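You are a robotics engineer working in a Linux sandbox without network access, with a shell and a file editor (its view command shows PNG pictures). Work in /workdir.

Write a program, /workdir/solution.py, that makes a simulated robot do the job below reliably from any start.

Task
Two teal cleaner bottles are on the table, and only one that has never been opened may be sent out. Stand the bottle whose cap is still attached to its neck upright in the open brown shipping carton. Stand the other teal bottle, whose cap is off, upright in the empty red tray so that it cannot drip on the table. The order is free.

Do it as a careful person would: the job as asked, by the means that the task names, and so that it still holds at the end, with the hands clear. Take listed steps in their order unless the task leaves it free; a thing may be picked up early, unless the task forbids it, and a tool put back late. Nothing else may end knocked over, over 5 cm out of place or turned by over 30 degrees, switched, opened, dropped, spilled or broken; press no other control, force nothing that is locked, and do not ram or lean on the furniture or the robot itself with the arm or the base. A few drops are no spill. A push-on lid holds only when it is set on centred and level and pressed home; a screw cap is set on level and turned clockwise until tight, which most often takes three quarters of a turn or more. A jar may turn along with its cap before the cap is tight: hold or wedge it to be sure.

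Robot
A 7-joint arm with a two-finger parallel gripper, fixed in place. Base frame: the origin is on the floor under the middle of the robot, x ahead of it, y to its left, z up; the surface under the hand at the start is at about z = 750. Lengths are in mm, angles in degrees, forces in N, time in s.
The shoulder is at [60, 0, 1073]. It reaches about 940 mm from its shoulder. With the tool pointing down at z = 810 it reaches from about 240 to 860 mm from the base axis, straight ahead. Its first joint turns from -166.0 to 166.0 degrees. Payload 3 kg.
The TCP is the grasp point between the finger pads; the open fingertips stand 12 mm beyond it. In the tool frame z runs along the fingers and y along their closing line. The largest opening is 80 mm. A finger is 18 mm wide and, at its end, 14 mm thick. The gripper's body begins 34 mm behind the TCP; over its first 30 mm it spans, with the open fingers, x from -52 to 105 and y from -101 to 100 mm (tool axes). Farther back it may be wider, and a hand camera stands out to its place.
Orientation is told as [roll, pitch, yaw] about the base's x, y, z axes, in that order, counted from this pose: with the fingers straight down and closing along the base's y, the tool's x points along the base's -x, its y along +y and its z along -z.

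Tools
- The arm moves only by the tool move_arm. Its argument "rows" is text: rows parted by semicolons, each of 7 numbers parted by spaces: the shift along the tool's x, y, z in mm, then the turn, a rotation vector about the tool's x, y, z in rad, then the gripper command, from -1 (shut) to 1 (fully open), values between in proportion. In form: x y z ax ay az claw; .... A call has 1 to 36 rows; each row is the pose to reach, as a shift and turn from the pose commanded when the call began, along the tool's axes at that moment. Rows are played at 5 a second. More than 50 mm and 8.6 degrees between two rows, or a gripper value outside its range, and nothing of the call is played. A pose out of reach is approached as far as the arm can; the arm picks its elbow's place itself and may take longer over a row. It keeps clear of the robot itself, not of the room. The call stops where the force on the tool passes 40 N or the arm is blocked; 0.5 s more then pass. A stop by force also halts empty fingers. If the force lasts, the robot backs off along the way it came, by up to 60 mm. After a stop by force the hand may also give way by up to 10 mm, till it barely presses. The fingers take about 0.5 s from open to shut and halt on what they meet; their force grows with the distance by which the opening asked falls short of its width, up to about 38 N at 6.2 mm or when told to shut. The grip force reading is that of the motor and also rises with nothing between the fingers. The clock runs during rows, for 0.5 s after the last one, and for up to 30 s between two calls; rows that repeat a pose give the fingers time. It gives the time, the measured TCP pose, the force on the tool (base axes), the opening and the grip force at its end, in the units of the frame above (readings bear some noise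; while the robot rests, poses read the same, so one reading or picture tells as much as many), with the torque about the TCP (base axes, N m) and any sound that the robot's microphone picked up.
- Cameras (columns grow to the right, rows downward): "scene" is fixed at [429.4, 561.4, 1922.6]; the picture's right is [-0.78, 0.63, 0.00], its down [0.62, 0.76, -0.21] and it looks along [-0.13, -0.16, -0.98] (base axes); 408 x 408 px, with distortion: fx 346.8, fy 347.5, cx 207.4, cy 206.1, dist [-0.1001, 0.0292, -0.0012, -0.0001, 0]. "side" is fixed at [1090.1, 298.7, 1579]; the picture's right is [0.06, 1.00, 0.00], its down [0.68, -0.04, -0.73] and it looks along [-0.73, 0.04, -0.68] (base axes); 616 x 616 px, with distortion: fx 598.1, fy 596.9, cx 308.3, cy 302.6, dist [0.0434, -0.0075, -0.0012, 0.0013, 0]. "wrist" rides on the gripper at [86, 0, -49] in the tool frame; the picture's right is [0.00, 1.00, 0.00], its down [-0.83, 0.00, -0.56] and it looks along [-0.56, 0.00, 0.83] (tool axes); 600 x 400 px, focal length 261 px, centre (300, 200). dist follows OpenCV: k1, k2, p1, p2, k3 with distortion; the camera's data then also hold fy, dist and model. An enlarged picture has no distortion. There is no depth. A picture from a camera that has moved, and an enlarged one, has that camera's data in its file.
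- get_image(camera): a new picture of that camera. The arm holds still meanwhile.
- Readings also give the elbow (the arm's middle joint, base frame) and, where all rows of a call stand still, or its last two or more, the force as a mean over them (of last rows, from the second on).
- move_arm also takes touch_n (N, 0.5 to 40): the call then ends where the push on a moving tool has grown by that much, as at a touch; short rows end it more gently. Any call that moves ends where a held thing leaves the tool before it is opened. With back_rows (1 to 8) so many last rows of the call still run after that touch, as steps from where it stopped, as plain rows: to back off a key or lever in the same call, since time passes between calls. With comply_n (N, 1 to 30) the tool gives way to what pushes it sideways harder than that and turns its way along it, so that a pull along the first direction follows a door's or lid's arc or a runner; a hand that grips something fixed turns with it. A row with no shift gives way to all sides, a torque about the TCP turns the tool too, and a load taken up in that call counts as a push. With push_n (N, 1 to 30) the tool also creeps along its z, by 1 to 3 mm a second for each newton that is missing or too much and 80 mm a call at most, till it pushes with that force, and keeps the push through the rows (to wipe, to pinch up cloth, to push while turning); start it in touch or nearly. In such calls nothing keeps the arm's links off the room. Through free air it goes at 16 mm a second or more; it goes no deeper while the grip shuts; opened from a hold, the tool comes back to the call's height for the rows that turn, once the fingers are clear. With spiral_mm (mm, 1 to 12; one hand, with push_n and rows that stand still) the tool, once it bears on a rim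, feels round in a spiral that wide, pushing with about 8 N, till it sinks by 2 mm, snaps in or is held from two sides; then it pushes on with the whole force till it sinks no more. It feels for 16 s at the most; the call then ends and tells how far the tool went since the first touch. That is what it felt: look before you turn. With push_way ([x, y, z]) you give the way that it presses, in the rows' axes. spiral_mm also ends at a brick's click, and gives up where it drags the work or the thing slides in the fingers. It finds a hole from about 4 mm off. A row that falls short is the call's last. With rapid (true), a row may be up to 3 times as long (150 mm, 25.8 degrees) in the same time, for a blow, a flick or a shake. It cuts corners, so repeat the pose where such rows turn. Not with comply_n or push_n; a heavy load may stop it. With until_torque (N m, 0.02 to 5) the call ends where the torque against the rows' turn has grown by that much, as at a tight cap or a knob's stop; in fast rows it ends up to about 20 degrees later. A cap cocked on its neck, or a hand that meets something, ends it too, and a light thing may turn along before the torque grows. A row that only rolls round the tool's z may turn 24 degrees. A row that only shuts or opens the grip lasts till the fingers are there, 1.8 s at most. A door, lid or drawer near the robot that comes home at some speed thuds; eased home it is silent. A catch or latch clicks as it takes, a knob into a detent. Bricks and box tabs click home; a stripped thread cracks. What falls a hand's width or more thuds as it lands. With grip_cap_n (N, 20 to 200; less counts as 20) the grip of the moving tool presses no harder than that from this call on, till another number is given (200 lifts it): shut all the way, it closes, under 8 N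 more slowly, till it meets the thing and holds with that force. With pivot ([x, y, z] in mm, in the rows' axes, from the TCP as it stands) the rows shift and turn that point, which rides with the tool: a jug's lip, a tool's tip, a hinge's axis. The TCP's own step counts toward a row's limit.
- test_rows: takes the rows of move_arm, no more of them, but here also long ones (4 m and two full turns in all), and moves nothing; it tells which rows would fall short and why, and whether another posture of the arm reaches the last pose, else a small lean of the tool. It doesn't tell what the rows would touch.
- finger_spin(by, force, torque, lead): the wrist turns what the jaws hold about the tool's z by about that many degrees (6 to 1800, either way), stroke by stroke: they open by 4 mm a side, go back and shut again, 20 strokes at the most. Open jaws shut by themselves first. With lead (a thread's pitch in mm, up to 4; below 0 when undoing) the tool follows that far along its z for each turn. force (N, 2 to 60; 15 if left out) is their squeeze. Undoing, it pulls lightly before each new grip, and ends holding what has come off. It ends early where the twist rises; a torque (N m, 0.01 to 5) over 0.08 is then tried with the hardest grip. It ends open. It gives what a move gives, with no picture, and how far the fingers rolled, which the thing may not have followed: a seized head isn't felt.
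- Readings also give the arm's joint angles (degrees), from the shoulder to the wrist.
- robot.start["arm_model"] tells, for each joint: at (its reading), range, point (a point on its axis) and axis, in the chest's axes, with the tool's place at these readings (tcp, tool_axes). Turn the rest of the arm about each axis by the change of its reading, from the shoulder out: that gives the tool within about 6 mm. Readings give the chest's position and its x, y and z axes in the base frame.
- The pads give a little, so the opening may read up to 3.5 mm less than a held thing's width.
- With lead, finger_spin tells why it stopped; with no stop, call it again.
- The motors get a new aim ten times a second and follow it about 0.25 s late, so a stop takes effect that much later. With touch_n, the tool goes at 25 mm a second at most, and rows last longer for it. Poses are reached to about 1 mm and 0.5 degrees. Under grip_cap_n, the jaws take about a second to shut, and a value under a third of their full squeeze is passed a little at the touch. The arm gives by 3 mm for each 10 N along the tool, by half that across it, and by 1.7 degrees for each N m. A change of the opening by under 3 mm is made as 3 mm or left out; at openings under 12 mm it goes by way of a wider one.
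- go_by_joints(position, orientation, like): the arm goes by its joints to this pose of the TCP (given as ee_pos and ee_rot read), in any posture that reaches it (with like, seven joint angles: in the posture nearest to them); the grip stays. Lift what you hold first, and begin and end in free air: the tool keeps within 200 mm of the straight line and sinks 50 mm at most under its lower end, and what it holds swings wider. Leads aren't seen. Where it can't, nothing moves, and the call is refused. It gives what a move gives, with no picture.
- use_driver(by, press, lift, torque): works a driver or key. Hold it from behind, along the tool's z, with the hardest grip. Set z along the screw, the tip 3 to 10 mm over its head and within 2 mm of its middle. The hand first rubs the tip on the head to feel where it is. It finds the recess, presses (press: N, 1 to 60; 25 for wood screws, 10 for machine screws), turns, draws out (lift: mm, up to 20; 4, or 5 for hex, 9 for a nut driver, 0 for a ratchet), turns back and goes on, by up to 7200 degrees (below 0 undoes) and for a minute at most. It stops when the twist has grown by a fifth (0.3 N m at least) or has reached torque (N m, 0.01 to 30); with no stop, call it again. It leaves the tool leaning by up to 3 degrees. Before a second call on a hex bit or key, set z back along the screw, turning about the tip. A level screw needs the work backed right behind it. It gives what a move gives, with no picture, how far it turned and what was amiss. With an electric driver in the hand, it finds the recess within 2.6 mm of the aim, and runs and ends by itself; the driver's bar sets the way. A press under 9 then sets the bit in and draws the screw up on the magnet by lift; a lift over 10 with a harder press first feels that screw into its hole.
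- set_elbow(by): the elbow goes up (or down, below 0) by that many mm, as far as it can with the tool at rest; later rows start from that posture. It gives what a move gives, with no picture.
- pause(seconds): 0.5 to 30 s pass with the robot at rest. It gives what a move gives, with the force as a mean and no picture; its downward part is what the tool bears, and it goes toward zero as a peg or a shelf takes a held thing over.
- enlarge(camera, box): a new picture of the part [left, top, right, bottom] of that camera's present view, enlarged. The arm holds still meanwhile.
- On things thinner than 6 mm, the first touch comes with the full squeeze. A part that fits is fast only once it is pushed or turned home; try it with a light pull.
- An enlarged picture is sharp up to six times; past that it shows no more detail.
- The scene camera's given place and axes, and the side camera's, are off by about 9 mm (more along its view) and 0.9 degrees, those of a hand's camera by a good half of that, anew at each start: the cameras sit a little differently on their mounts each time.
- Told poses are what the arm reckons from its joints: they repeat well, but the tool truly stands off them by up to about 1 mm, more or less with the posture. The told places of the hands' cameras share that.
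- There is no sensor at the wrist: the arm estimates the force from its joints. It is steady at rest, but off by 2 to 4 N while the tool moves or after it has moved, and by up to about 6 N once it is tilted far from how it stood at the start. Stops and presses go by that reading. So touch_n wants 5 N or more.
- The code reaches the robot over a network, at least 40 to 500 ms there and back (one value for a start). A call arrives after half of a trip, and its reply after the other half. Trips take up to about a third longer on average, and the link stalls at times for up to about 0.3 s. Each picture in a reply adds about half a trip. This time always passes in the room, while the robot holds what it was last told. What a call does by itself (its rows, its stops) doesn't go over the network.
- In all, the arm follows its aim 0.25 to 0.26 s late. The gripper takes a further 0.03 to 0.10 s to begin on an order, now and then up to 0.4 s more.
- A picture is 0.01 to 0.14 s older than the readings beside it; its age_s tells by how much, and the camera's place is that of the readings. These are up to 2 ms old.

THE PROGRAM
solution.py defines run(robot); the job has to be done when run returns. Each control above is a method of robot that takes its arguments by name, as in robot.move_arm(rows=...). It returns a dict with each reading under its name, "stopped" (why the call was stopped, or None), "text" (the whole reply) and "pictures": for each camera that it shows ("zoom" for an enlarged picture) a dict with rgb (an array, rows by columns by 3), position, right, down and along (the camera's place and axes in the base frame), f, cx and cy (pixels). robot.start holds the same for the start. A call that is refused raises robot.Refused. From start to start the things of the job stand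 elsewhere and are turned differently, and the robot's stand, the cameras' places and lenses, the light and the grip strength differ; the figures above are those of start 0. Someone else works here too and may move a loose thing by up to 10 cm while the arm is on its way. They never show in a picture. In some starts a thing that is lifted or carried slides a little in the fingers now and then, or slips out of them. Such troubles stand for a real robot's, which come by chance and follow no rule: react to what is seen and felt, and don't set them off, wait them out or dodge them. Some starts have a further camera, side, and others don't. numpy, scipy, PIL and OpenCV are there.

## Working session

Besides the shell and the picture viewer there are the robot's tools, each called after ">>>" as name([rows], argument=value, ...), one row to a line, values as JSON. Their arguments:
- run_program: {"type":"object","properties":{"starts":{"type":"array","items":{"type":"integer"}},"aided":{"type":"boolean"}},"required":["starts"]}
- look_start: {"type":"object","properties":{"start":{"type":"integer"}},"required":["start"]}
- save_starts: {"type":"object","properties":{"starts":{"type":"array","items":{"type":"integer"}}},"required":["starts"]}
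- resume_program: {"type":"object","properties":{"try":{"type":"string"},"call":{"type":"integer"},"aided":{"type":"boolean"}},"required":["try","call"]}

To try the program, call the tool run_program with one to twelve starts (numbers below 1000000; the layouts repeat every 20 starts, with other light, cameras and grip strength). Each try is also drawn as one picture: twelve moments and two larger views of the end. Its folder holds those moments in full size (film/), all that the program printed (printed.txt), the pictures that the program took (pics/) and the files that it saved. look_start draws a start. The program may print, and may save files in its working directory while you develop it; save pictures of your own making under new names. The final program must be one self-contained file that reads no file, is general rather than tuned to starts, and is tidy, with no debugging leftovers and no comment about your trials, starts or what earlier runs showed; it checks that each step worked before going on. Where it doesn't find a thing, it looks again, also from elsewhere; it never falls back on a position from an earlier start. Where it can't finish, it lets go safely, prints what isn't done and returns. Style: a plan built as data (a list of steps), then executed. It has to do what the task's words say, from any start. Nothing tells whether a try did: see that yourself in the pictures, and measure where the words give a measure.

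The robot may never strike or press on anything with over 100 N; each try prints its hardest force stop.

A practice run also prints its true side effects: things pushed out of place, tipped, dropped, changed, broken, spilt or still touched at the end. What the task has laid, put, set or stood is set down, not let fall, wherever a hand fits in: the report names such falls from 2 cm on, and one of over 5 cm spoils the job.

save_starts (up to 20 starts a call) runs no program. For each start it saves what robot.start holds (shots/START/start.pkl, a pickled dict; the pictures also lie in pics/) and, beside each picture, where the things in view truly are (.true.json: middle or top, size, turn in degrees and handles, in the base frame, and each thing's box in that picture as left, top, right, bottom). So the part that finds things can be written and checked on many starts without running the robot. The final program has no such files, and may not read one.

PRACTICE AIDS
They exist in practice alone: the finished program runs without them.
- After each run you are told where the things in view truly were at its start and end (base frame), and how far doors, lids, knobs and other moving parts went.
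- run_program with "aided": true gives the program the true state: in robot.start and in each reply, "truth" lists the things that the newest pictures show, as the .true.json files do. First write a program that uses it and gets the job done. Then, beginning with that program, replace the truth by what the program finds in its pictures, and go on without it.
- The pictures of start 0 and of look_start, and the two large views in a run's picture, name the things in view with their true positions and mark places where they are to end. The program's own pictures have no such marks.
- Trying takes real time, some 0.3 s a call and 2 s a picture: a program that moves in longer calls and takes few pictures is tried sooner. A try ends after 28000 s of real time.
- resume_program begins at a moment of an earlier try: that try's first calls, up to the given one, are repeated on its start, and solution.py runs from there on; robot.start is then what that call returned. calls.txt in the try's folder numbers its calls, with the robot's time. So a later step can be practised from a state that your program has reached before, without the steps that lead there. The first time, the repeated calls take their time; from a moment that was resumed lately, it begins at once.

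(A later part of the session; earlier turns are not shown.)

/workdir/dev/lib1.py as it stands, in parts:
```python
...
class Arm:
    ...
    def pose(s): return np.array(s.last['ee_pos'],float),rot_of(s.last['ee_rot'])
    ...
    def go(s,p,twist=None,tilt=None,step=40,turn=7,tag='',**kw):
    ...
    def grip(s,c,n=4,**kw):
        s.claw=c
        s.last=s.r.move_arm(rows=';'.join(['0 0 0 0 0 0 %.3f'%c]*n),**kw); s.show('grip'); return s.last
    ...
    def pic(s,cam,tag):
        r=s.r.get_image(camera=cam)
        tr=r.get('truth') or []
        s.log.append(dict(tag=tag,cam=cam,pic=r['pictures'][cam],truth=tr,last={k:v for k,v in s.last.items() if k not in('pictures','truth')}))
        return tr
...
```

>>> run_program(starts=[20,1,2,3,4,5,6,7], aided=true)

```text
start 20: the program ran to its end; ended at 83 s after 44 calls; force stops 0; side effects: none; picture: runs/004_start20/film.png
truly, at the start (base frame, mm): cleaner bottle middle [471.0, 427.0, 874.0], turned -37.0 degrees; shipping carton top [620.0, 190.0, 752.0], turned 161.0 degrees; cleaner bottle middle [355.0, 526.0, 874.0], turned 119.0 degrees; outgoing post tray top [89.0, 710.0, 752.0], turned 26.0 degrees; lid middle [471.0, 427.0, 989.0], turned -37.0 degrees; lid middle [318.0, 672.0, 762.0], turned -135.0 degrees; paper roll middle [474.0, 622.0, 778.0], turned -135.0 degrees; staple strip middle [417.0, 686.0, 755.0], turned -45.0 degrees; shipping carton front flap middle [654.0, 291.0, 891.0], turned to 115.0 degrees (shut 0.0, open 130.0)
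truly, at the end (base frame, mm): cleaner bottle middle [621.0, 190.0, 877.0], turned -65.0 degrees; shipping carton top [620.0, 190.0, 752.0], turned 162.0 degrees; cleaner bottle middle [88.0, 711.0, 878.0], turned 147.0 degrees; outgoing post tray top [89.0, 710.0, 752.0], turned 26.0 degrees; outgoing post tray middle [89.0, 710.0, 775.0], turned -64.0 degrees
truly, parts that move: shipping carton front flap turns from 0 (shut) to 130 (open) degrees: 115 at the start, 115 to 115 on the way, 115 at the end; shipping carton back flap turns from 0 (shut) to 130 (open) degrees: 115 at the start, 115 to 115 on the way, 115 at the end; heavy stapler lever turns from 0 (shut) to 32 (open) degrees: -0 at the start, -0 to -0 on the way, -0 at the end; adding machine zero key slides from 0 (shut) to 3 (open) mm: -0 at the start, -0 to -0 on the way, -0 at the end; adding machine total key slides from 0 (shut) to 3 (open) mm: -0 at the start, -0 to -0 on the way, -0 at the end; postal scale tare key slides from 0 (shut) to 3 (open) mm: -0 at the start, -0 to -0 on the way, -0 at the end
set capped z 989.9 tilt 0 lift 205
set open z 991.5 tilt 0 lift 80

start 1: the program ran to its end; ended at 72 s after 44 calls; force stops 0; side effects: none; picture: runs/004_start1/film.png
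truly, at the start (base frame, mm): cleaner bottle middle [558.0, 426.0, 874.0], turned 37.0 degrees; shipping carton top [656.0, 228.0, 752.0], turned -73.0 degrees; cleaner bottle middle [434.0, 605.0, 874.0], turned -33.0 degrees; outgoing post tray top [113.0, 769.0, 752.0], turned -4.0 degrees; shipping carton front flap middle [554.0, 197.0, 891.0], turned to 115.0 degrees (shut 0.0, open 130.0); lid middle [558.0, 426.0, 989.0], turned 37.0 degrees; shipping carton middle [656.0, 228.0, 800.0], turned -73.0 degrees; shipping carton back flap middle [758.0, 259.0, 891.0], turned to 115.0 degrees (shut 0.0, open 130.0)
truly, at the end (base frame, mm): cleaner bottle middle [657.0, 229.0, 877.0], turned 18.0 degrees; shipping carton top [656.0, 228.0, 752.0], turned -73.0 degrees; cleaner bottle middle [112.0, 769.0, 878.0], turned -6.0 degrees; outgoing post tray top [113.0, 769.0, 752.0], turned -4.0 degrees; outgoing post tray middle [113.0, 769.0, 775.0], turned -94.0 degrees
truly, parts that move: shipping carton front flap turns from 0 (shut) to 130 (open) degrees: 115 at the start, 115 to 115 on the way, 115 at the end; shipping carton back flap turns from 0 (shut) to 130 (open) degrees: 115 at the start, 115 to 115 on the way, 115 at the end; adding machine zero key slides from 0 (shut) to 3 (open) mm: -0 at the start, -0 to -0 on the way, -0 at the end; adding machine total key slides from 0 (shut) to 3 (open) mm: -0 at the start, -0 to -0 on the way, -0 at the end; heavy stapler lever turns from 0 (shut) to 32 (open) degrees: -0 at the start, -0 to -0 on the way, -0 at the end; postal scale tare key slides from 0 (shut) to 3 (open) mm: -0 at the start, -0 to -0 on the way, -0 at the end
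set capped z 990.0 tilt 0 lift 205
set open z 990.2 tilt 10 lift 80

start 2: the program ran to its end; ended at 76 s after 44 calls; force stops 0; side effects: none; picture: runs/004_start2/film.png
truly, at the start (base frame, mm): cleaner bottle middle [491.0, 494.0, 874.0], turned 132.0 degrees; shipping carton top [627.0, 336.0, 752.0], turned 46.0 degrees; cleaner bottle middle [373.0, 607.0, 874.0], turned 20.0 degrees; outgoing post tray top [132.0, 812.0, 752.0], turned 175.0 degrees; lid middle [491.0, 494.0, 989.0], turned 132.0 degrees
truly, at the end (base frame, mm): cleaner bottle middle [627.0, 336.0, 877.0], turned 114.0 degrees; shipping carton top [627.0, 336.0, 752.0], turned 46.0 degrees; cleaner bottle middle [134.0, 811.0, 878.0], turned 42.0 degrees; outgoing post tray top [132.0, 812.0, 752.0], turned 175.0 degrees
truly, parts that move: shipping carton back flap turns from 0 (shut) to 130 (open) degrees: 115 at the start, 115 to 115 on the way, 115 at the end; shipping carton front flap turns from 0 (shut) to 130 (open) degrees: 115 at the start, 115 to 115 on the way, 115 at the end; adding machine zero key slides from 0 (shut) to 3 (open) mm: -0 at the start, -0 to -0 on the way, -0 at the end; adding machine total key slides from 0 (shut) to 3 (open) mm: -0 at the start, -0 to -0 on the way, -0 at the end; adding machine one key slides from 0 (shut) to 3 (open) mm: -0 at the start, -0 to -0 on the way, -0 at the end; postal scale tare key slides from 0 (shut) to 3 (open) mm: -0 at the start, -0 to -0 on the way, -0 at the end
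set capped z 989.9 tilt 0 lift 205
set open z 990.9 tilt 20 lift 80

start 3: the program ran to its end; ended at 87 s after 58 calls; force stops 0; side effects: none; picture: runs/004_start3/film.png
truly, at the start (base frame, mm): cleaner bottle middle [313.0, 414.0, 874.0], turned -33.0 degrees; shipping carton top [600.0, 188.0, 752.0], turned 34.0 degrees; cleaner bottle middle [343.0, 586.0, 874.0], turned -58.0 degrees; outgoing post tray top [80.0, 752.0, 752.0], turned -132.0 degrees; lid middle [313.0, 414.0, 989.0], turned -33.0 degrees; shipping carton back flap middle [541.0, 276.0, 891.0], turned to 115.0 degrees (shut 0.0, open 130.0); shipping carton middle [600.0, 187.0, 800.0], turned 34.0 degrees; paper roll middle [438.0, 658.0, 778.0], turned -135.0 degrees; report middle [594.0, 552.0, 760.0], turned -133.0 degrees; report middle [594.0, 552.0, 753.0], turned -135.0 degrees; shipping carton front flap middle [660.0, 99.0, 891.0], turned to 115.0 degrees (shut 0.0, open 130.0); lid middle [283.0, 707.0, 762.0], turned -135.0 degrees
truly, at the end (base frame, mm): cleaner bottle middle [601.0, 162.0, 877.0], turned -73.0 degrees; cleaner bottle middle [80.0, 752.0, 878.0], turned -33.0 degrees; outgoing post tray top [80.0, 752.0, 752.0], turned -132.0 degrees; outgoing post tray middle [80.0, 752.0, 775.0], turned 138.0 degrees
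truly, parts that move: shipping carton back flap turns from 0 (shut) to 130 (open) degrees: 115 at the start, 115 to 115 on the way, 115 at the end; shipping carton front flap turns from 0 (shut) to 130 (open) degrees: 115 at the start, 115 to 115 on the way, 115 at the end; adding machine total key slides from 0 (shut) to 3 (open) mm: -0 at the start, -0 to -0 on the way, -0 at the end; adding machine zero key slides from 0 (shut) to 3 (open) mm: -0 at the start, -0 to -0 on the way, -0 at the end; heavy stapler lever turns from 0 (shut) to 32 (open) degrees: -0 at the start, -0 to -0 on the way, -0 at the end; postal scale tare key slides from 0 (shut) to 3 (open) mm: -0 at the start, -0 to -0 on the way, -0 at the end
LOST capped after 1.4 s at [-0. -1. 67.] [320. 406. 874. -34.   0.]
set capped z 996.3 tilt 0 lift 205
set open z 991.4 tilt 5 lift 80

start 4: the program ran to its end; ended at 73 s after 44 calls; force stops 0; side effects: none; picture: runs/004_start4/film.png
truly, at the start (base frame, mm): cleaner bottle middle [479.0, 416.0, 874.0], turned -13.0 degrees; shipping carton top [684.0, 282.0, 752.0], turned -56.0 degrees; cleaner bottle middle [371.0, 650.0, 874.0], turned 155.0 degrees; outgoing post tray top [188.0, 769.0, 752.0], turned -39.0 degrees
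truly, at the end (base frame, mm): cleaner bottle middle [684.0, 280.0, 877.0], turned -34.0 degrees; shipping carton top [684.0, 282.0, 752.0], turned -56.0 degrees; cleaner bottle middle [187.0, 770.0, 878.0], turned 171.0 degrees; outgoing post tray top [188.0, 769.0, 752.0], turned -39.0 degrees; outgoing post tray middle [188.0, 769.0, 775.0], turned -129.0 degrees
truly, parts that move: shipping carton front flap turns from 0 (shut) to 130 (open) degrees: 115 at the start, 115 to 115 on the way, 115 at the end; shipping carton back flap turns from 0 (shut) to 130 (open) degrees: 115 at the start, 115 to 115 on the way, 115 at the end; adding machine total key slides from 0 (shut) to 3 (open) mm: -0 at the start, -0 to -0 on the way, -0 at the end; adding machine zero key slides from 0 (shut) to 3 (open) mm: -0 at the start, -0 to -0 on the way, -0 at the end; heavy stapler lever turns from 0 (shut) to 32 (open) degrees: -0 at the start, -0 to -0 on the way, -0 at the end; postal scale tare key slides from 0 (shut) to 3 (open) mm: -0 at the start, -0 to -0 on the way, -0 at the end
set capped z 990.3 tilt 0 lift 205
set open z 990.5 tilt 10 lift 80

start 5: the program ran to its end; ended at 73 s after 44 calls; force stops 0; side effects: none; picture: runs/004_start5/film.png
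truly, at the start (base frame, mm): cleaner bottle middle [541.0, 20.0, 874.0], turned -78.0 degrees; shipping carton top [567.0, -218.0, 752.0], turned 58.0 degrees; cleaner bottle middle [508.0, 332.0, 874.0], turned -134.0 degrees; outgoing post tray top [521.0, 597.0, 752.0], turned -87.0 degrees
truly, at the end (base frame, mm): cleaner bottle middle [566.0, -217.0, 877.0], turned -103.0 degrees; shipping carton top [567.0, -218.0, 752.0], turned 58.0 degrees; cleaner bottle middle [520.0, 597.0, 878.0], turned -118.0 degrees; outgoing post tray top [521.0, 597.0, 752.0], turned -87.0 degrees; outgoing post tray middle [521.0, 597.0, 775.0], turned -177.0 degrees
truly, parts that move: shipping carton back flap turns from 0 (shut) to 130 (open) degrees: 115 at the start, 115 to 115 on the way, 115 at the end; shipping carton front flap turns from 0 (shut) to 130 (open) degrees: 115 at the start, 115 to 115 on the way, 115 at the end; adding machine zero key slides from 0 (shut) to 3 (open) mm: -0 at the start, -0 to -0 on the way, -0 at the end; adding machine total key slides from 0 (shut) to 3 (open) mm: -0 at the start, -0 to -0 on the way, -0 at the end; adding machine one key slides from 0 (shut) to 3 (open) mm: -0 at the start, -0 to -0 on the way, -0 at the end; postal scale tare key slides from 0 (shut) to 3 (open) mm: -0 at the start, -0 to -0 on the way, -0 at the end
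set capped z 990.7 tilt 0 lift 205
set open z 989.7 tilt 5 lift 80

start 6: the program ran to its end; ended at 72 s after 44 calls; force stops 0; side effects: none; picture: runs/004_start6/film.png
truly, at the start (base frame, mm): cleaner bottle middle [370.0, 539.0, 874.0], turned -69.0 degrees; shipping carton top [610.0, 196.0, 752.0], turned 3.0 degrees; cleaner bottle middle [216.0, 629.0, 874.0], turned 29.0 degrees; outgoing post tray top [51.0, 764.0, 752.0], turned 60.0 degrees; lid middle [370.0, 539.0, 989.0], turned -69.0 degrees; lid middle [318.0, 672.0, 762.0], turned -135.0 degrees; paper roll middle [474.0, 622.0, 778.0], turned -135.0 degrees; shipping carton back flap middle [605.0, 303.0, 891.0], turned to 115.0 degrees (shut 0.0, open 130.0); staple strip middle [417.0, 686.0, 755.0], turned -45.0 degrees
truly, at the end (base frame, mm): cleaner bottle middle [609.0, 196.0, 877.0], turned -109.0 degrees; shipping carton top [610.0, 196.0, 752.0], turned 3.0 degrees; cleaner bottle middle [50.0, 763.0, 878.0], turned 44.0 degrees; outgoing post tray middle [51.0, 764.0, 775.0], turned -30.0 degrees
truly, parts that move: shipping carton back flap turns from 0 (shut) to 130 (open) degrees: 115 at the start, 115 to 115 on the way, 115 at the end; shipping carton front flap turns from 0 (shut) to 130 (open) degrees: 115 at the start, 115 to 115 on the way, 115 at the end; heavy stapler lever turns from 0 (shut) to 32 (open) degrees: -0 at the start, -0 to -0 on the way, -0 at the end; adding machine zero key slides from 0 (shut) to 3 (open) mm: -0 at the start, -0 to -0 on the way, -0 at the end; adding machine total key slides from 0 (shut) to 3 (open) mm: -0 at the start, -0 to -0 on the way, -0 at the end; postal scale tare key slides from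 0 (shut) to 3 (open) mm: -0 at the start, -0 to -0 on the way, -0 at the end; postal scale power key slides from 0 (shut) to 3 (open) mm: -0 at the start, -0 to -0 on the way, -0 at the end
set capped z 990.0 tilt 0 lift 205
set open z 990.4 tilt 10 lift 80

start 7: the program ran to its end; ended at 107 s after 58 calls; force stops 0; side effects: none; picture: runs/004_start7/film.png
truly, at the start (base frame, mm): cleaner bottle middle [441.0, 431.0, 874.0], turned 142.0 degrees; shipping carton top [605.0, 305.0, 752.0], turned 41.0 degrees; cleaner bottle middle [515.0, 506.0, 874.0], turned -33.0 degrees; outgoing post tray top [156.0, 689.0, 752.0], turned -39.0 degrees; lid middle [441.0, 431.0, 989.0], turned 142.0 degrees; shipping carton back flap middle [535.0, 386.0, 891.0], turned to 115.0 degrees (shut 0.0, open 130.0); shipping carton front flap middle [676.0, 225.0, 891.0], turned to 115.0 degrees (shut 0.0, open 130.0); shipping carton middle [605.0, 305.0, 800.0], turned 41.0 degrees
truly, at the end (base frame, mm): cleaner bottle middle [604.0, 305.0, 877.0], turned 123.0 degrees; shipping carton top [605.0, 305.0, 752.0], turned 41.0 degrees; cleaner bottle middle [157.0, 691.0, 878.0], turned 0.0 degrees; outgoing post tray top [156.0, 689.0, 752.0], turned -39.0 degrees; outgoing post tray middle [156.0, 689.0, 775.0], turned -129.0 degrees
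truly, parts that move: shipping carton back flap turns from 0 (shut) to 130 (open) degrees: 115 at the start, 115 to 115 on the way, 115 at the end; shipping carton front flap turns from 0 (shut) to 130 (open) degrees: 115 at the start, 115 to 115 on the way, 115 at the end; heavy stapler lever turns from 0 (shut) to 32 (open) degrees: -0 at the start, -0 to -0 on the way, -0 at the end; postal scale tare key slides from 0 (shut) to 3 (open) mm: -0 at the start, -0 to -0 on the way, -0 at the end
set capped z 990.7 tilt 0 lift 275
LOST open after 1.8 s at [-1. -0. 79.] [514. 504. 874. -35.   0.]
set open z 990.6 tilt 0 lift 80
```

```bash
cd /workdir/runs/; cut -c1-200 004_start3/log.txt | sed -n 6,36p; grep -l CHANGED 004_*/log.txt | wc -l; grep -h "err [0-9]*\.[0-9]" 004_*/log.txt | awk '$3>3 && $1!="touch"' | cut -c1-220
```

```text
capped tilt 0 lift 205
above err 2.0 17.9 [312.0, 413.0, 1128.0, -15.0, -0.0] F [-0.9, 1.1, -0.6] w 79.9 0.1 [86.0, -15.0, -25.0, 124.0, -7.0, 69.0, -160.0] []
pre err 0.9 19.8 [314.0, 414.0, 1040.0, -15.0, -0.0] F [0.7, 0.6, 1.0] w 79.9 0.0 [85.0, -9.0, -26.0, 133.0, -5.0, 56.0, -161.0] []
down err 0.4 21.7 [313.0, 414.0, 987.0, -15.0, -0.0] F [-1.4, 1.1, -0.3] w 79.9 0.1 [85.0, -5.0, -26.0, 137.0, -3.0, 48.0, -163.0] []
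grip 23.6 [313.0, 414.0, 987.0, -15.0, -0.0] F [-1.3, 0.7, -0.3] w 38.6 33.7 [85.0, -5.0, -26.0, 137.0, -3.0, 48.0, -163.0] []
lift err 137.6 25.0 [313.0, 413.0, 1054.0, -15.0, 0.0] F [-0.7, 1.0, 0.3] w 0.0 26.5 [88.0, -11.0, -28.0, 132.0, -6.0, 58.0, -161.0] ['stopped in row 4: the held thing left the tool; the commanded pos
   CHANGED capped [313. 414. 874. -33.   0.] [320. 406. 874. -34.   0.]
grip 29.9 [312.0, 413.0, 1054.0, -15.0, 0.0] F [-0.8, 0.9, 0.4] w 79.9 0.1 [88.0, -11.0, -28.0, 132.0, -6.0, 58.0, -161.0] []
up err 0.4 31.2 [312.0, 413.0, 1080.0, -15.0, 0.0] F [0.6, -0.4, 0.5] w 79.9 0.0 [88.0, -13.0, -27.0, 130.0, -7.0, 62.0, -160.0] []
clear err 1.2 32.6 [314.0, 413.0, 1180.0, -14.0, 0.0] F [-0.5, -0.2, -2.2] w 79.9 0.0 [86.0, -16.0, -25.0, 118.0, -7.0, 76.0, -160.0] []
capped tilt 0 lift 205
above err 0.7 34.1 [318.0, 406.0, 1130.0, -15.0, 0.0] F [-0.6, -1.5, 1.2] w 79.9 0.0 [85.0, -15.0, -25.0, 125.0, -7.0, 69.0, -160.0] []
pre err 0.9 35.8 [319.0, 406.0, 1039.0, -15.0, 0.0] F [-0.1, 0.1, -0.6] w 79.9 0.0 [84.0, -10.0, -26.0, 134.0, -5.0, 55.0, -161.0] []
down err 0.5 37.7 [319.0, 406.0, 987.0, -15.0, 0.0] F [0.0, 1.7, 0.0] w 79.9 0.1 [84.0, -5.0, -26.0, 138.0, -3.0, 47.0, -162.0] []
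grip 39.5 [319.0, 406.0, 987.0, -15.0, 0.0] F [0.3, 1.5, -0.2] w 38.9 34.2 [84.0, -5.0, -26.0, 138.0, -3.0, 47.0, -163.0] []
lift err 0.8 42.6 [319.0, 406.0, 1192.0, -15.0, -0.0] F [1.0, 0.1, -2.7] w 39.2 33.9 [86.0, -16.0, -25.0, 116.0, -7.0, 78.0, -159.0] []
carry err 1.0 47.0 [600.0, 188.0, 1193.0, -15.0, 0.0] F [-0.9, 1.7, -4.6] w 38.9 33.8 [66.0, 2.0, -48.0, 99.0, 2.0, 80.0, -166.0] []
   CHANGED capped [319. 406. 874. -34.   0.] [ 6.000e+02  1.860e+02  1.074e+03 -7.300e+01  1.000e+00]
[ 6.000e+02  1.860e+02  1.074e+03 -7.300e+01  1.000e+00] [ 599.9  187.8 1193. ]
lower err 0.6 50.7 [600.0, 188.0, 1012.0, -15.0, -0.0] F [-0.2, 1.1, -2.8] w 38.9 33.6 [66.0, 11.0, -49.0, 118.0, 10.0, 55.0, -172.0] []
[600. 186. 893. -73.   1.] [ 599.6  188.3 1011.7]
touch err 13.3 53.1 [600.0, 188.0, 996.0, -15.0, 0.0] F [1.5, 2.0, -1.3] w 38.9 33.5 [65.0, 13.0, -48.0, 119.0, 12.0, 53.0, -173.0] ["stopped in row 8: the force on the tool changed by as much as was 
grip 54.8 [600.0, 188.0, 996.0, -16.0, -0.0] F [1.7, 1.2, 0.1] w 79.7 0.2 [65.0, 13.0, -48.0, 119.0, 12.0, 53.0, -173.0] []
up err 0.6 56.6 [600.0, 188.0, 1080.0, -16.0, -0.0] F [0.2, 0.6, -0.4] w 79.7 0.0 [66.0, 6.0, -48.0, 112.0, 5.0, 64.0, -168.0] []
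clear err 1.2 58.1 [600.0, 189.0, 1179.0, -16.0, 0.0] F [0.8, -0.2, -1.2] w 79.7 0.0 [65.0, 2.0, -46.0, 100.0, 1.0, 78.0, -165.0] []
   CHANGED capped [600. 186. 893. -73.   1.] [601. 162. 877. -73.   0.]
look err 3.4 62.8 [76.0, 638.0, 1202.0, -15.0, 35.0] F [1.2, -1.8, -1.7] w 79.7 0.0 [98.0, -3.0, -8.0, 115.0, -17.0, 35.0, -153.0] []
open tilt 5 lift 80
above err 0.8 65.4 [343.0, 586.0, 1129.0, -15.0, 0.0] F [0.1, -1.5, 0.0] w 79.7 0.0 [82.0, 18.0, -22.0, 88.0, 7.0, 76.0, -169.0] []
pre err 0.7 67.1 [342.0, 586.0, 1040.0, -15.0, 5.0] F [1.0, 1.4, -0.4] w 79.7 0.0 [82.0, 18.0, -19.0, 102.0, 6.0, 57.0, -168.0] []
down err 0.4 69.0 [343.0, 586.0, 987.0, -15.0, 5.0] F [1.3, -0.1, 0.0] w 79.7 0.1 [83.0, 21.0, -20.0, 105.0, 8.0, 50.0, -169.0] []
8
up err 7.1 72.9 [132.0, 812.0, 1073.0, -15.0, 20.0] F [2.3, -0.4, 0.3] w 79.6 0.2 [101.0, 44.0, -24.0, 63.0, 13.0, 57.0, -169.0] []
lift err 137.6 25.0 [313.0, 413.0, 1054.0, -15.0, 0.0] F [-0.7, 1.0, 0.3] w 0.0 26.5 [88.0, -11.0, -28.0, 132.0, -6.0, 58.0, -161.0] ['stopped in row 4: the held thing left the tool; the commanded pose is now the measure
look err 3.4 62.8 [76.0, 638.0, 1202.0, -15.0, 35.0] F [1.2, -1.8, -1.7] w 79.7 0.0 [98.0, -3.0, -8.0, 115.0, -17.0, 35.0, -153.0] []
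```

```bash
cd /workdir/runs/004_start3; python3 - <<'E'
import pickle,cv2,numpy as np
L=pickle.load(open('log.pkl','rb'))
for i,l in enumerate(L):
    print(i,l['tag'],l['last']['time_s'],[(t['name'][:16],t.get('centre',t.get('top')),t.get('yaw'),t.get('tilt')) for t in l['truth'] if t['name'] in('cleaner bottle','shipping carton')][:3] if i in (12,13,14,15) else '')
ims=[L[i]['pic']['rgb'][:,:,::-1] for i in (4,11,12,13,14,15)]
cv2.imwrite('/workdir/view/a.png',np.vstack([np.hstack(ims[:3]),np.hstack(ims[3:])]))
E
```

```text
0 cal0 4.2 
1 scene 4.2 
2 cal1 8.0 
3 cal2 11.8 
4 carton 14.9 
5 capped_above 17.9 
6 capped_pre 19.8 
7 lost 25.0 
8 lost 25.0 
9 capped_check 32.6 
10 capped_above 34.1 
11 capped_pre 35.8 
12 capped_over 47.0 [('cleaner bottle', [600.0, 186.0, 1074.0], -73.0, 1), ('shipping carton', [600.0, 188.0, 752.0], 34.0, None), ('cleaner bottle', [343.0, 586.0, 874.0], -58.0, 0)]
13 capped_low 50.7 [('cleaner bottle', [600.0, 186.0, 893.0], -73.0, 1), ('shipping carton', [600.0, 188.0, 752.0], 34.0, None), ('cleaner bottle', [343.0, 586.0, 874.0], -58.0, 0)]
14 capped_check 58.1 [('cleaner bottle', [601.0, 162.0, 877.0], -73.0, 0), ('shipping carton', [600.0, 187.0, 752.0], 34.0, None), ('cleaner bottle', [343.0, 586.0, 874.0], -58.0, 0)]
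15 tray 62.8 [('cleaner bottle', [601.0, 162.0, 877.0], -73.0, 0), ('shipping carton', [600.0, 187.0, 752.0], 34.0, None), ('cleaner bottle', [343.0, 586.0, 874.0], -58.0, 0)]
16 open_above 65.4 
17 open_pre 67.1 
18 open_over 76.5 
19 open_low 78.4 
20 open_check 86.7 
```

View /workdir/view/a.png

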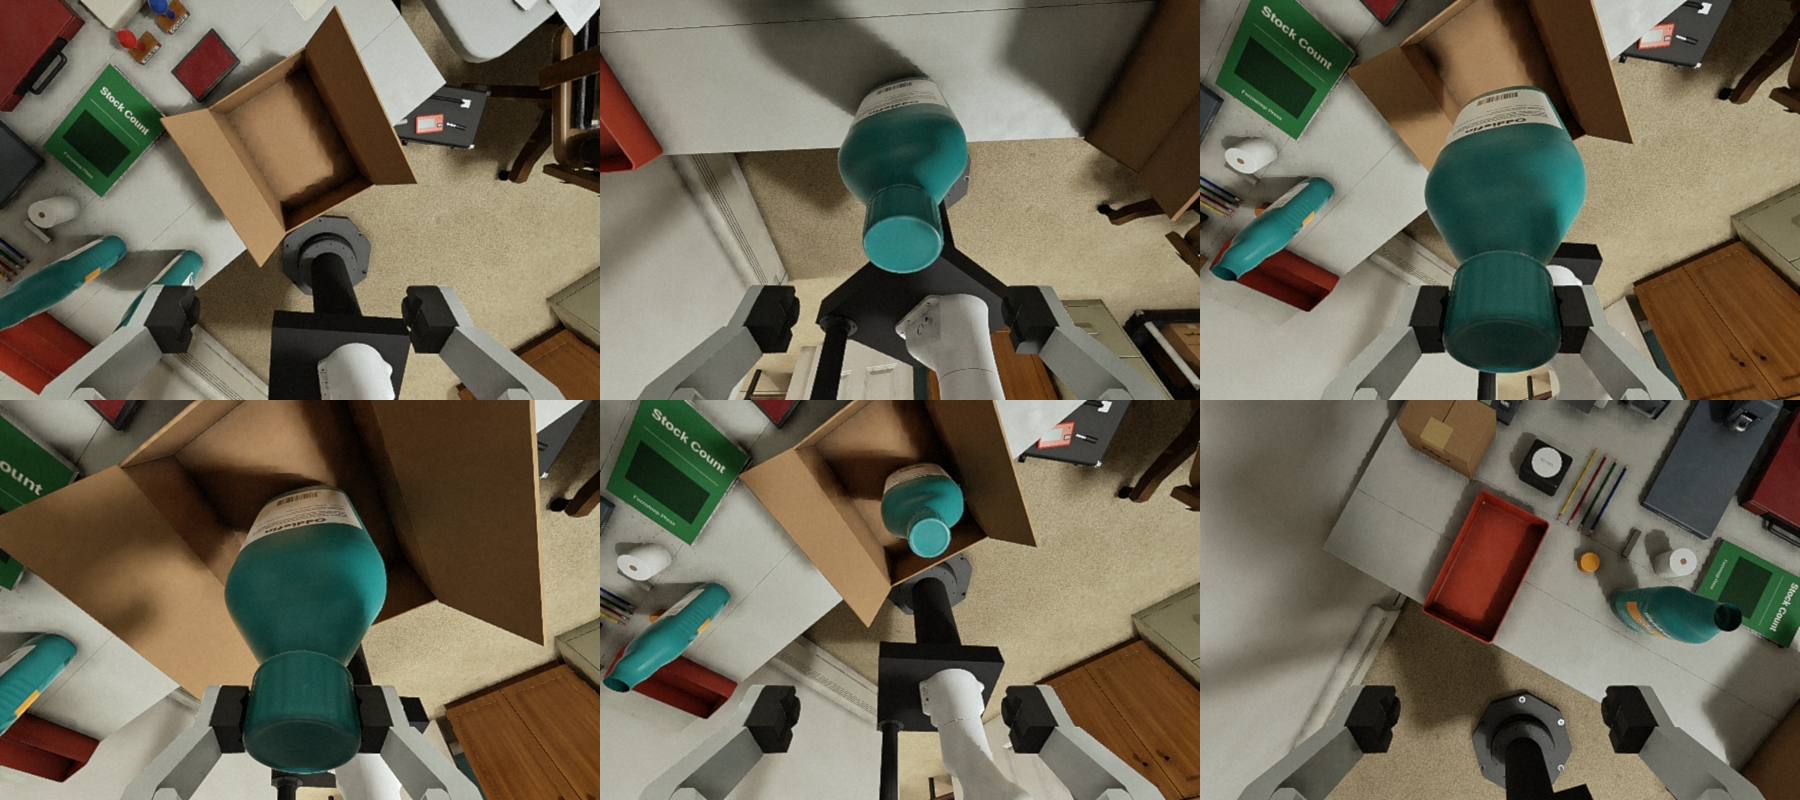

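```bash
cd /workdir/dev; sed -n 30,42p ../runs/004_start3/calls.txt | tr '\n' '|'; cat > exp2.py <<'E'
def job(a,robot):
    a.claw=-1
    def t(tag):
        tr=a.pic('wrist',tag); print(tag,a.last['time_s'],a.last['ee_pos'],a.last['width'],[(x['centre'],x['yaw'],x['tilt']) for x in tr if x['name']=='cleaner bottle'][:1])
    t('touched')
    a.grip(1); t('opened')
    p=a.pose()[0]
    a.go(np.r_[p[:2],1080],step=20); t('up')
    a.go(np.r_[p[:2],1180]); t('clear')
E
cat lib1.py exp2.py > ../solution.py
```

```text
30 39.5 s move_arm|31 42.6 s move_arm|32 47.0 s move_arm|33 47.2 s get_image|34 50.7 s move_arm|35 50.8 s get_image|36 53.1 s move_arm|37 54.8 s move_arm|38 56.6 s move_arm|39 58.1 s move_arm|40 58.2 s get_image|41 62.8 s move_arm|42 62.9 s get_image|
```

>>> resume_program(try="runs/004_start3", call=36, aided=true)

```text
start 3: the program ran to its end; ended at 59 s after 7 calls; force stops 0; side effects: none; picture: runs/005_start3/film.png
truly, at the start (base frame, mm): cleaner bottle middle [313.0, 414.0, 874.0], turned -33.0 degrees; shipping carton top [600.0, 188.0, 752.0], turned 34.0 degrees; cleaner bottle middle [343.0, 586.0, 874.0], turned -58.0 degrees; outgoing post tray top [80.0, 752.0, 752.0], turned -132.0 degrees; lid middle [313.0, 414.0, 989.0], turned -33.0 degrees; shipping carton back flap middle [541.0, 276.0, 891.0], turned to 115.0 degrees (shut 0.0, open 130.0); shipping carton middle [600.0, 187.0, 800.0], turned 34.0 degrees; paper roll middle [438.0, 658.0, 778.0], turned -135.0 degrees; report middle [594.0, 552.0, 760.0], turned -133.0 degrees; report middle [594.0, 552.0, 753.0], turned -135.0 degrees; shipping carton front flap middle [660.0, 99.0, 891.0], turned to 115.0 degrees (shut 0.0, open 130.0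); lid middle [283.0, 707.0, 762.0], turned -135.0 degrees
truly, at the end (base frame, mm): cleaner bottle middle [601.0, 180.0, 877.0], turned -73.0 degrees; cleaner bottle middle [343.0, 586.0, 874.0], turned -58.0 degrees; outgoing post tray top [80.0, 752.0, 752.0], turned -132.0 degrees; lid middle [601.0, 180.0, 992.0], turned -73.0 degrees; shipping carton back flap middle [541.0, 276.0, 891.0], turned to 115.0 degrees (shut 0.0, open 130.0); shipping carton front flap middle [660.0, 99.0, 891.0], turned to 115.0 degrees (shut 0.0, open 130.0); shipping carton middle [600.0, 187.0, 800.0], turned 34.0 degrees
truly, parts that move: shipping carton back flap turns from 0 (shut) to 130 (open) degrees: 115 at the start, 115 to 115 on the way, 115 at the end; shipping carton front flap turns from 0 (shut) to 130 (open) degrees: 115 at the start, 115 to 115 on the way, 115 at the end; adding machine total key slides from 0 (shut) to 3 (open) mm: -0 at the start, -0 to -0 on the way, -0 at the end; adding machine zero key slides from 0 (shut) to 3 (open) mm: -0 at the start, -0 to -0 on the way, -0 at the end
touched 53.1 [600.4, 188.0, 996.5] 38.9 [([600.0, 186.0, 878.0], -73.0, 1)]
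opened 55.0 [600.4, 188.0, 996.3] 79.7 [([601.0, 180.0, 877.0], -73.0, 0)]
up 57.1 [600.1, 188.6, 1080.3] 79.7 [([601.0, 180.0, 877.0], -73.0, 0)]
clear 58.8 [600.1, 188.0, 1179.7] 79.7 [([601.0, 180.0, 877.0], -73.0, 0)]
```

```bash
cd /workdir/dev; cat > exp2.py <<'E'
def job(a,robot):
    a.claw=-1
    def t(tag):
        tr=a.pic('wrist',tag); print(tag,a.last['time_s'],a.last['ee_pos'],a.last['width'],a.last['gripper_force'],a.last['wrist_force'],[(x['centre'],x['yaw'],x['tilt']) for x in tr if x['name']=='cleaner bottle'][:1])
    t('touched')
    for w in (36,40,44,52,80):
        a.grip(w/40-1,n=2); t('opened %d'%w)
E
cat lib1.py exp2.py > ../solution.py
```

```text
(no output)
```

>>> resume_program(try="runs/004_start3", call=36, aided=true)

```text
start 3: the program ran to its end; ended at 61 s after 11 calls; force stops 0; side effects: none; picture: runs/006_start3/film.png
truly, at the start (base frame, mm): cleaner bottle middle [313.0, 414.0, 874.0], turned -33.0 degrees; shipping carton top [600.0, 188.0, 752.0], turned 34.0 degrees; cleaner bottle middle [343.0, 586.0, 874.0], turned -58.0 degrees; outgoing post tray top [80.0, 752.0, 752.0], turned -132.0 degrees; lid middle [313.0, 414.0, 989.0], turned -33.0 degrees; shipping carton back flap middle [541.0, 276.0, 891.0], turned to 115.0 degrees (shut 0.0, open 130.0); shipping carton middle [600.0, 187.0, 800.0], turned 34.0 degrees; paper roll middle [438.0, 658.0, 778.0], turned -135.0 degrees; report middle [594.0, 552.0, 760.0], turned -133.0 degrees; report middle [594.0, 552.0, 753.0], turned -135.0 degrees; shipping carton front flap middle [660.0, 99.0, 891.0], turned to 115.0 degrees (shut 0.0, open 130.0); lid middle [283.0, 707.0, 762.0], turned -135.0 degrees
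truly, at the end (base frame, mm): cleaner bottle middle [600.0, 181.0, 877.0], turned -73.0 degrees; cleaner bottle middle [343.0, 586.0, 874.0], turned -58.0 degrees; outgoing post tray top [80.0, 752.0, 752.0], turned -132.0 degrees; lid middle [600.0, 181.0, 992.0], turned -73.0 degrees; shipping carton back flap middle [541.0, 276.0, 891.0], turned to 115.0 degrees (shut 0.0, open 130.0); shipping carton front flap middle [660.0, 99.0, 891.0], turned to 115.0 degrees (shut 0.0, open 130.0); shipping carton middle [600.0, 187.0, 800.0], turned 34.0 degrees; ink pad middle [728.0, 361.0, 756.0], turned -45.0 degrees; rubber stamp middle [802.0, 414.0, 786.0], turned -45.0 degrees; rubber stamp middle [749.0, 467.0, 786.0], turned -45.0 degrees; letter middle [932.0, 225.0, 752.0], turned -133.0 degrees; letter middle [932.0, 225.0, 751.0], turned -135.0 degrees; adding machine total key middle [854.0, 460.0, 781.0], slid to -0.0 (shut 0.0, open 3.0); adding machine zero key middle [834.0, 479.0, 781.0], slid to -0.0 (shut 0.0, open 3.0); report middle [594.0, 552.0, 760.0], turned -133.0 degrees; report middle [594.0, 552.0, 753.0], turned -135.0 degrees
truly, parts that move: shipping carton back flap turns from 0 (shut) to 130 (open) degrees: 115 at the start, 115 to 115 on the way, 115 at the end; shipping carton front flap turns from 0 (shut) to 130 (open) degrees: 115 at the start, 115 to 115 on the way, 115 at the end; adding machine total key slides from 0 (shut) to 3 (open) mm: -0 at the start, -0 to -0 on the way, -0 at the end; adding machine zero key slides from 0 (shut) to 3 (open) mm: -0 at the start, -0 to -0 on the way, -0 at the end
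touched 53.1 [600.4, 188.0, 996.5] 38.9 33.8 [1.5, 2.0, -1.3] [([600.0, 186.0, 878.0], -73.0, 1)]
opened 36 54.4 [600.4, 187.9, 996.8] 39.2 20.5 [1.4, 1.6, -1.8] [([600.0, 186.0, 878.0], -74.0, 1)]
opened 40 56.2 [600.5, 187.9, 996.2] 40.2 0.1 [1.3, 1.2, 0.7] [([601.0, 184.0, 878.0], -74.0, 2)]
opened 44 57.5 [600.5, 187.9, 996.2] 44.3 0.2 [1.3, 1.2, 0.5] [([601.0, 183.0, 878.0], -74.0, 1)]
opened 52 59.0 [600.5, 187.8, 996.2] 52.1 0.3 [1.1, 1.2, 0.5] [([601.0, 181.0, 877.0], -73.0, 0)]
opened 80 60.5 [600.5, 187.8, 996.2] 79.9 0.0 [1.4, 1.5, 0.4] [([600.0, 181.0, 877.0], -73.0, 0)]
```

```bash
cd /workdir/dev; sed -i 's/^        a.grip(1)$/        if not lost: a.grip((a.last["width"]+5)\/40-1,n=5)\n        a.grip(1,n=2)/' aided2.py; grep -n "a.grip" aided2.py; cp aided2.py ../solution.py
```

```text
96:        a.grip(-1); t0=a.last['time_s']
110:        if not lost: a.grip((a.last["width"]+5)/40-1,n=5)
111:        a.grip(1,n=2)
```

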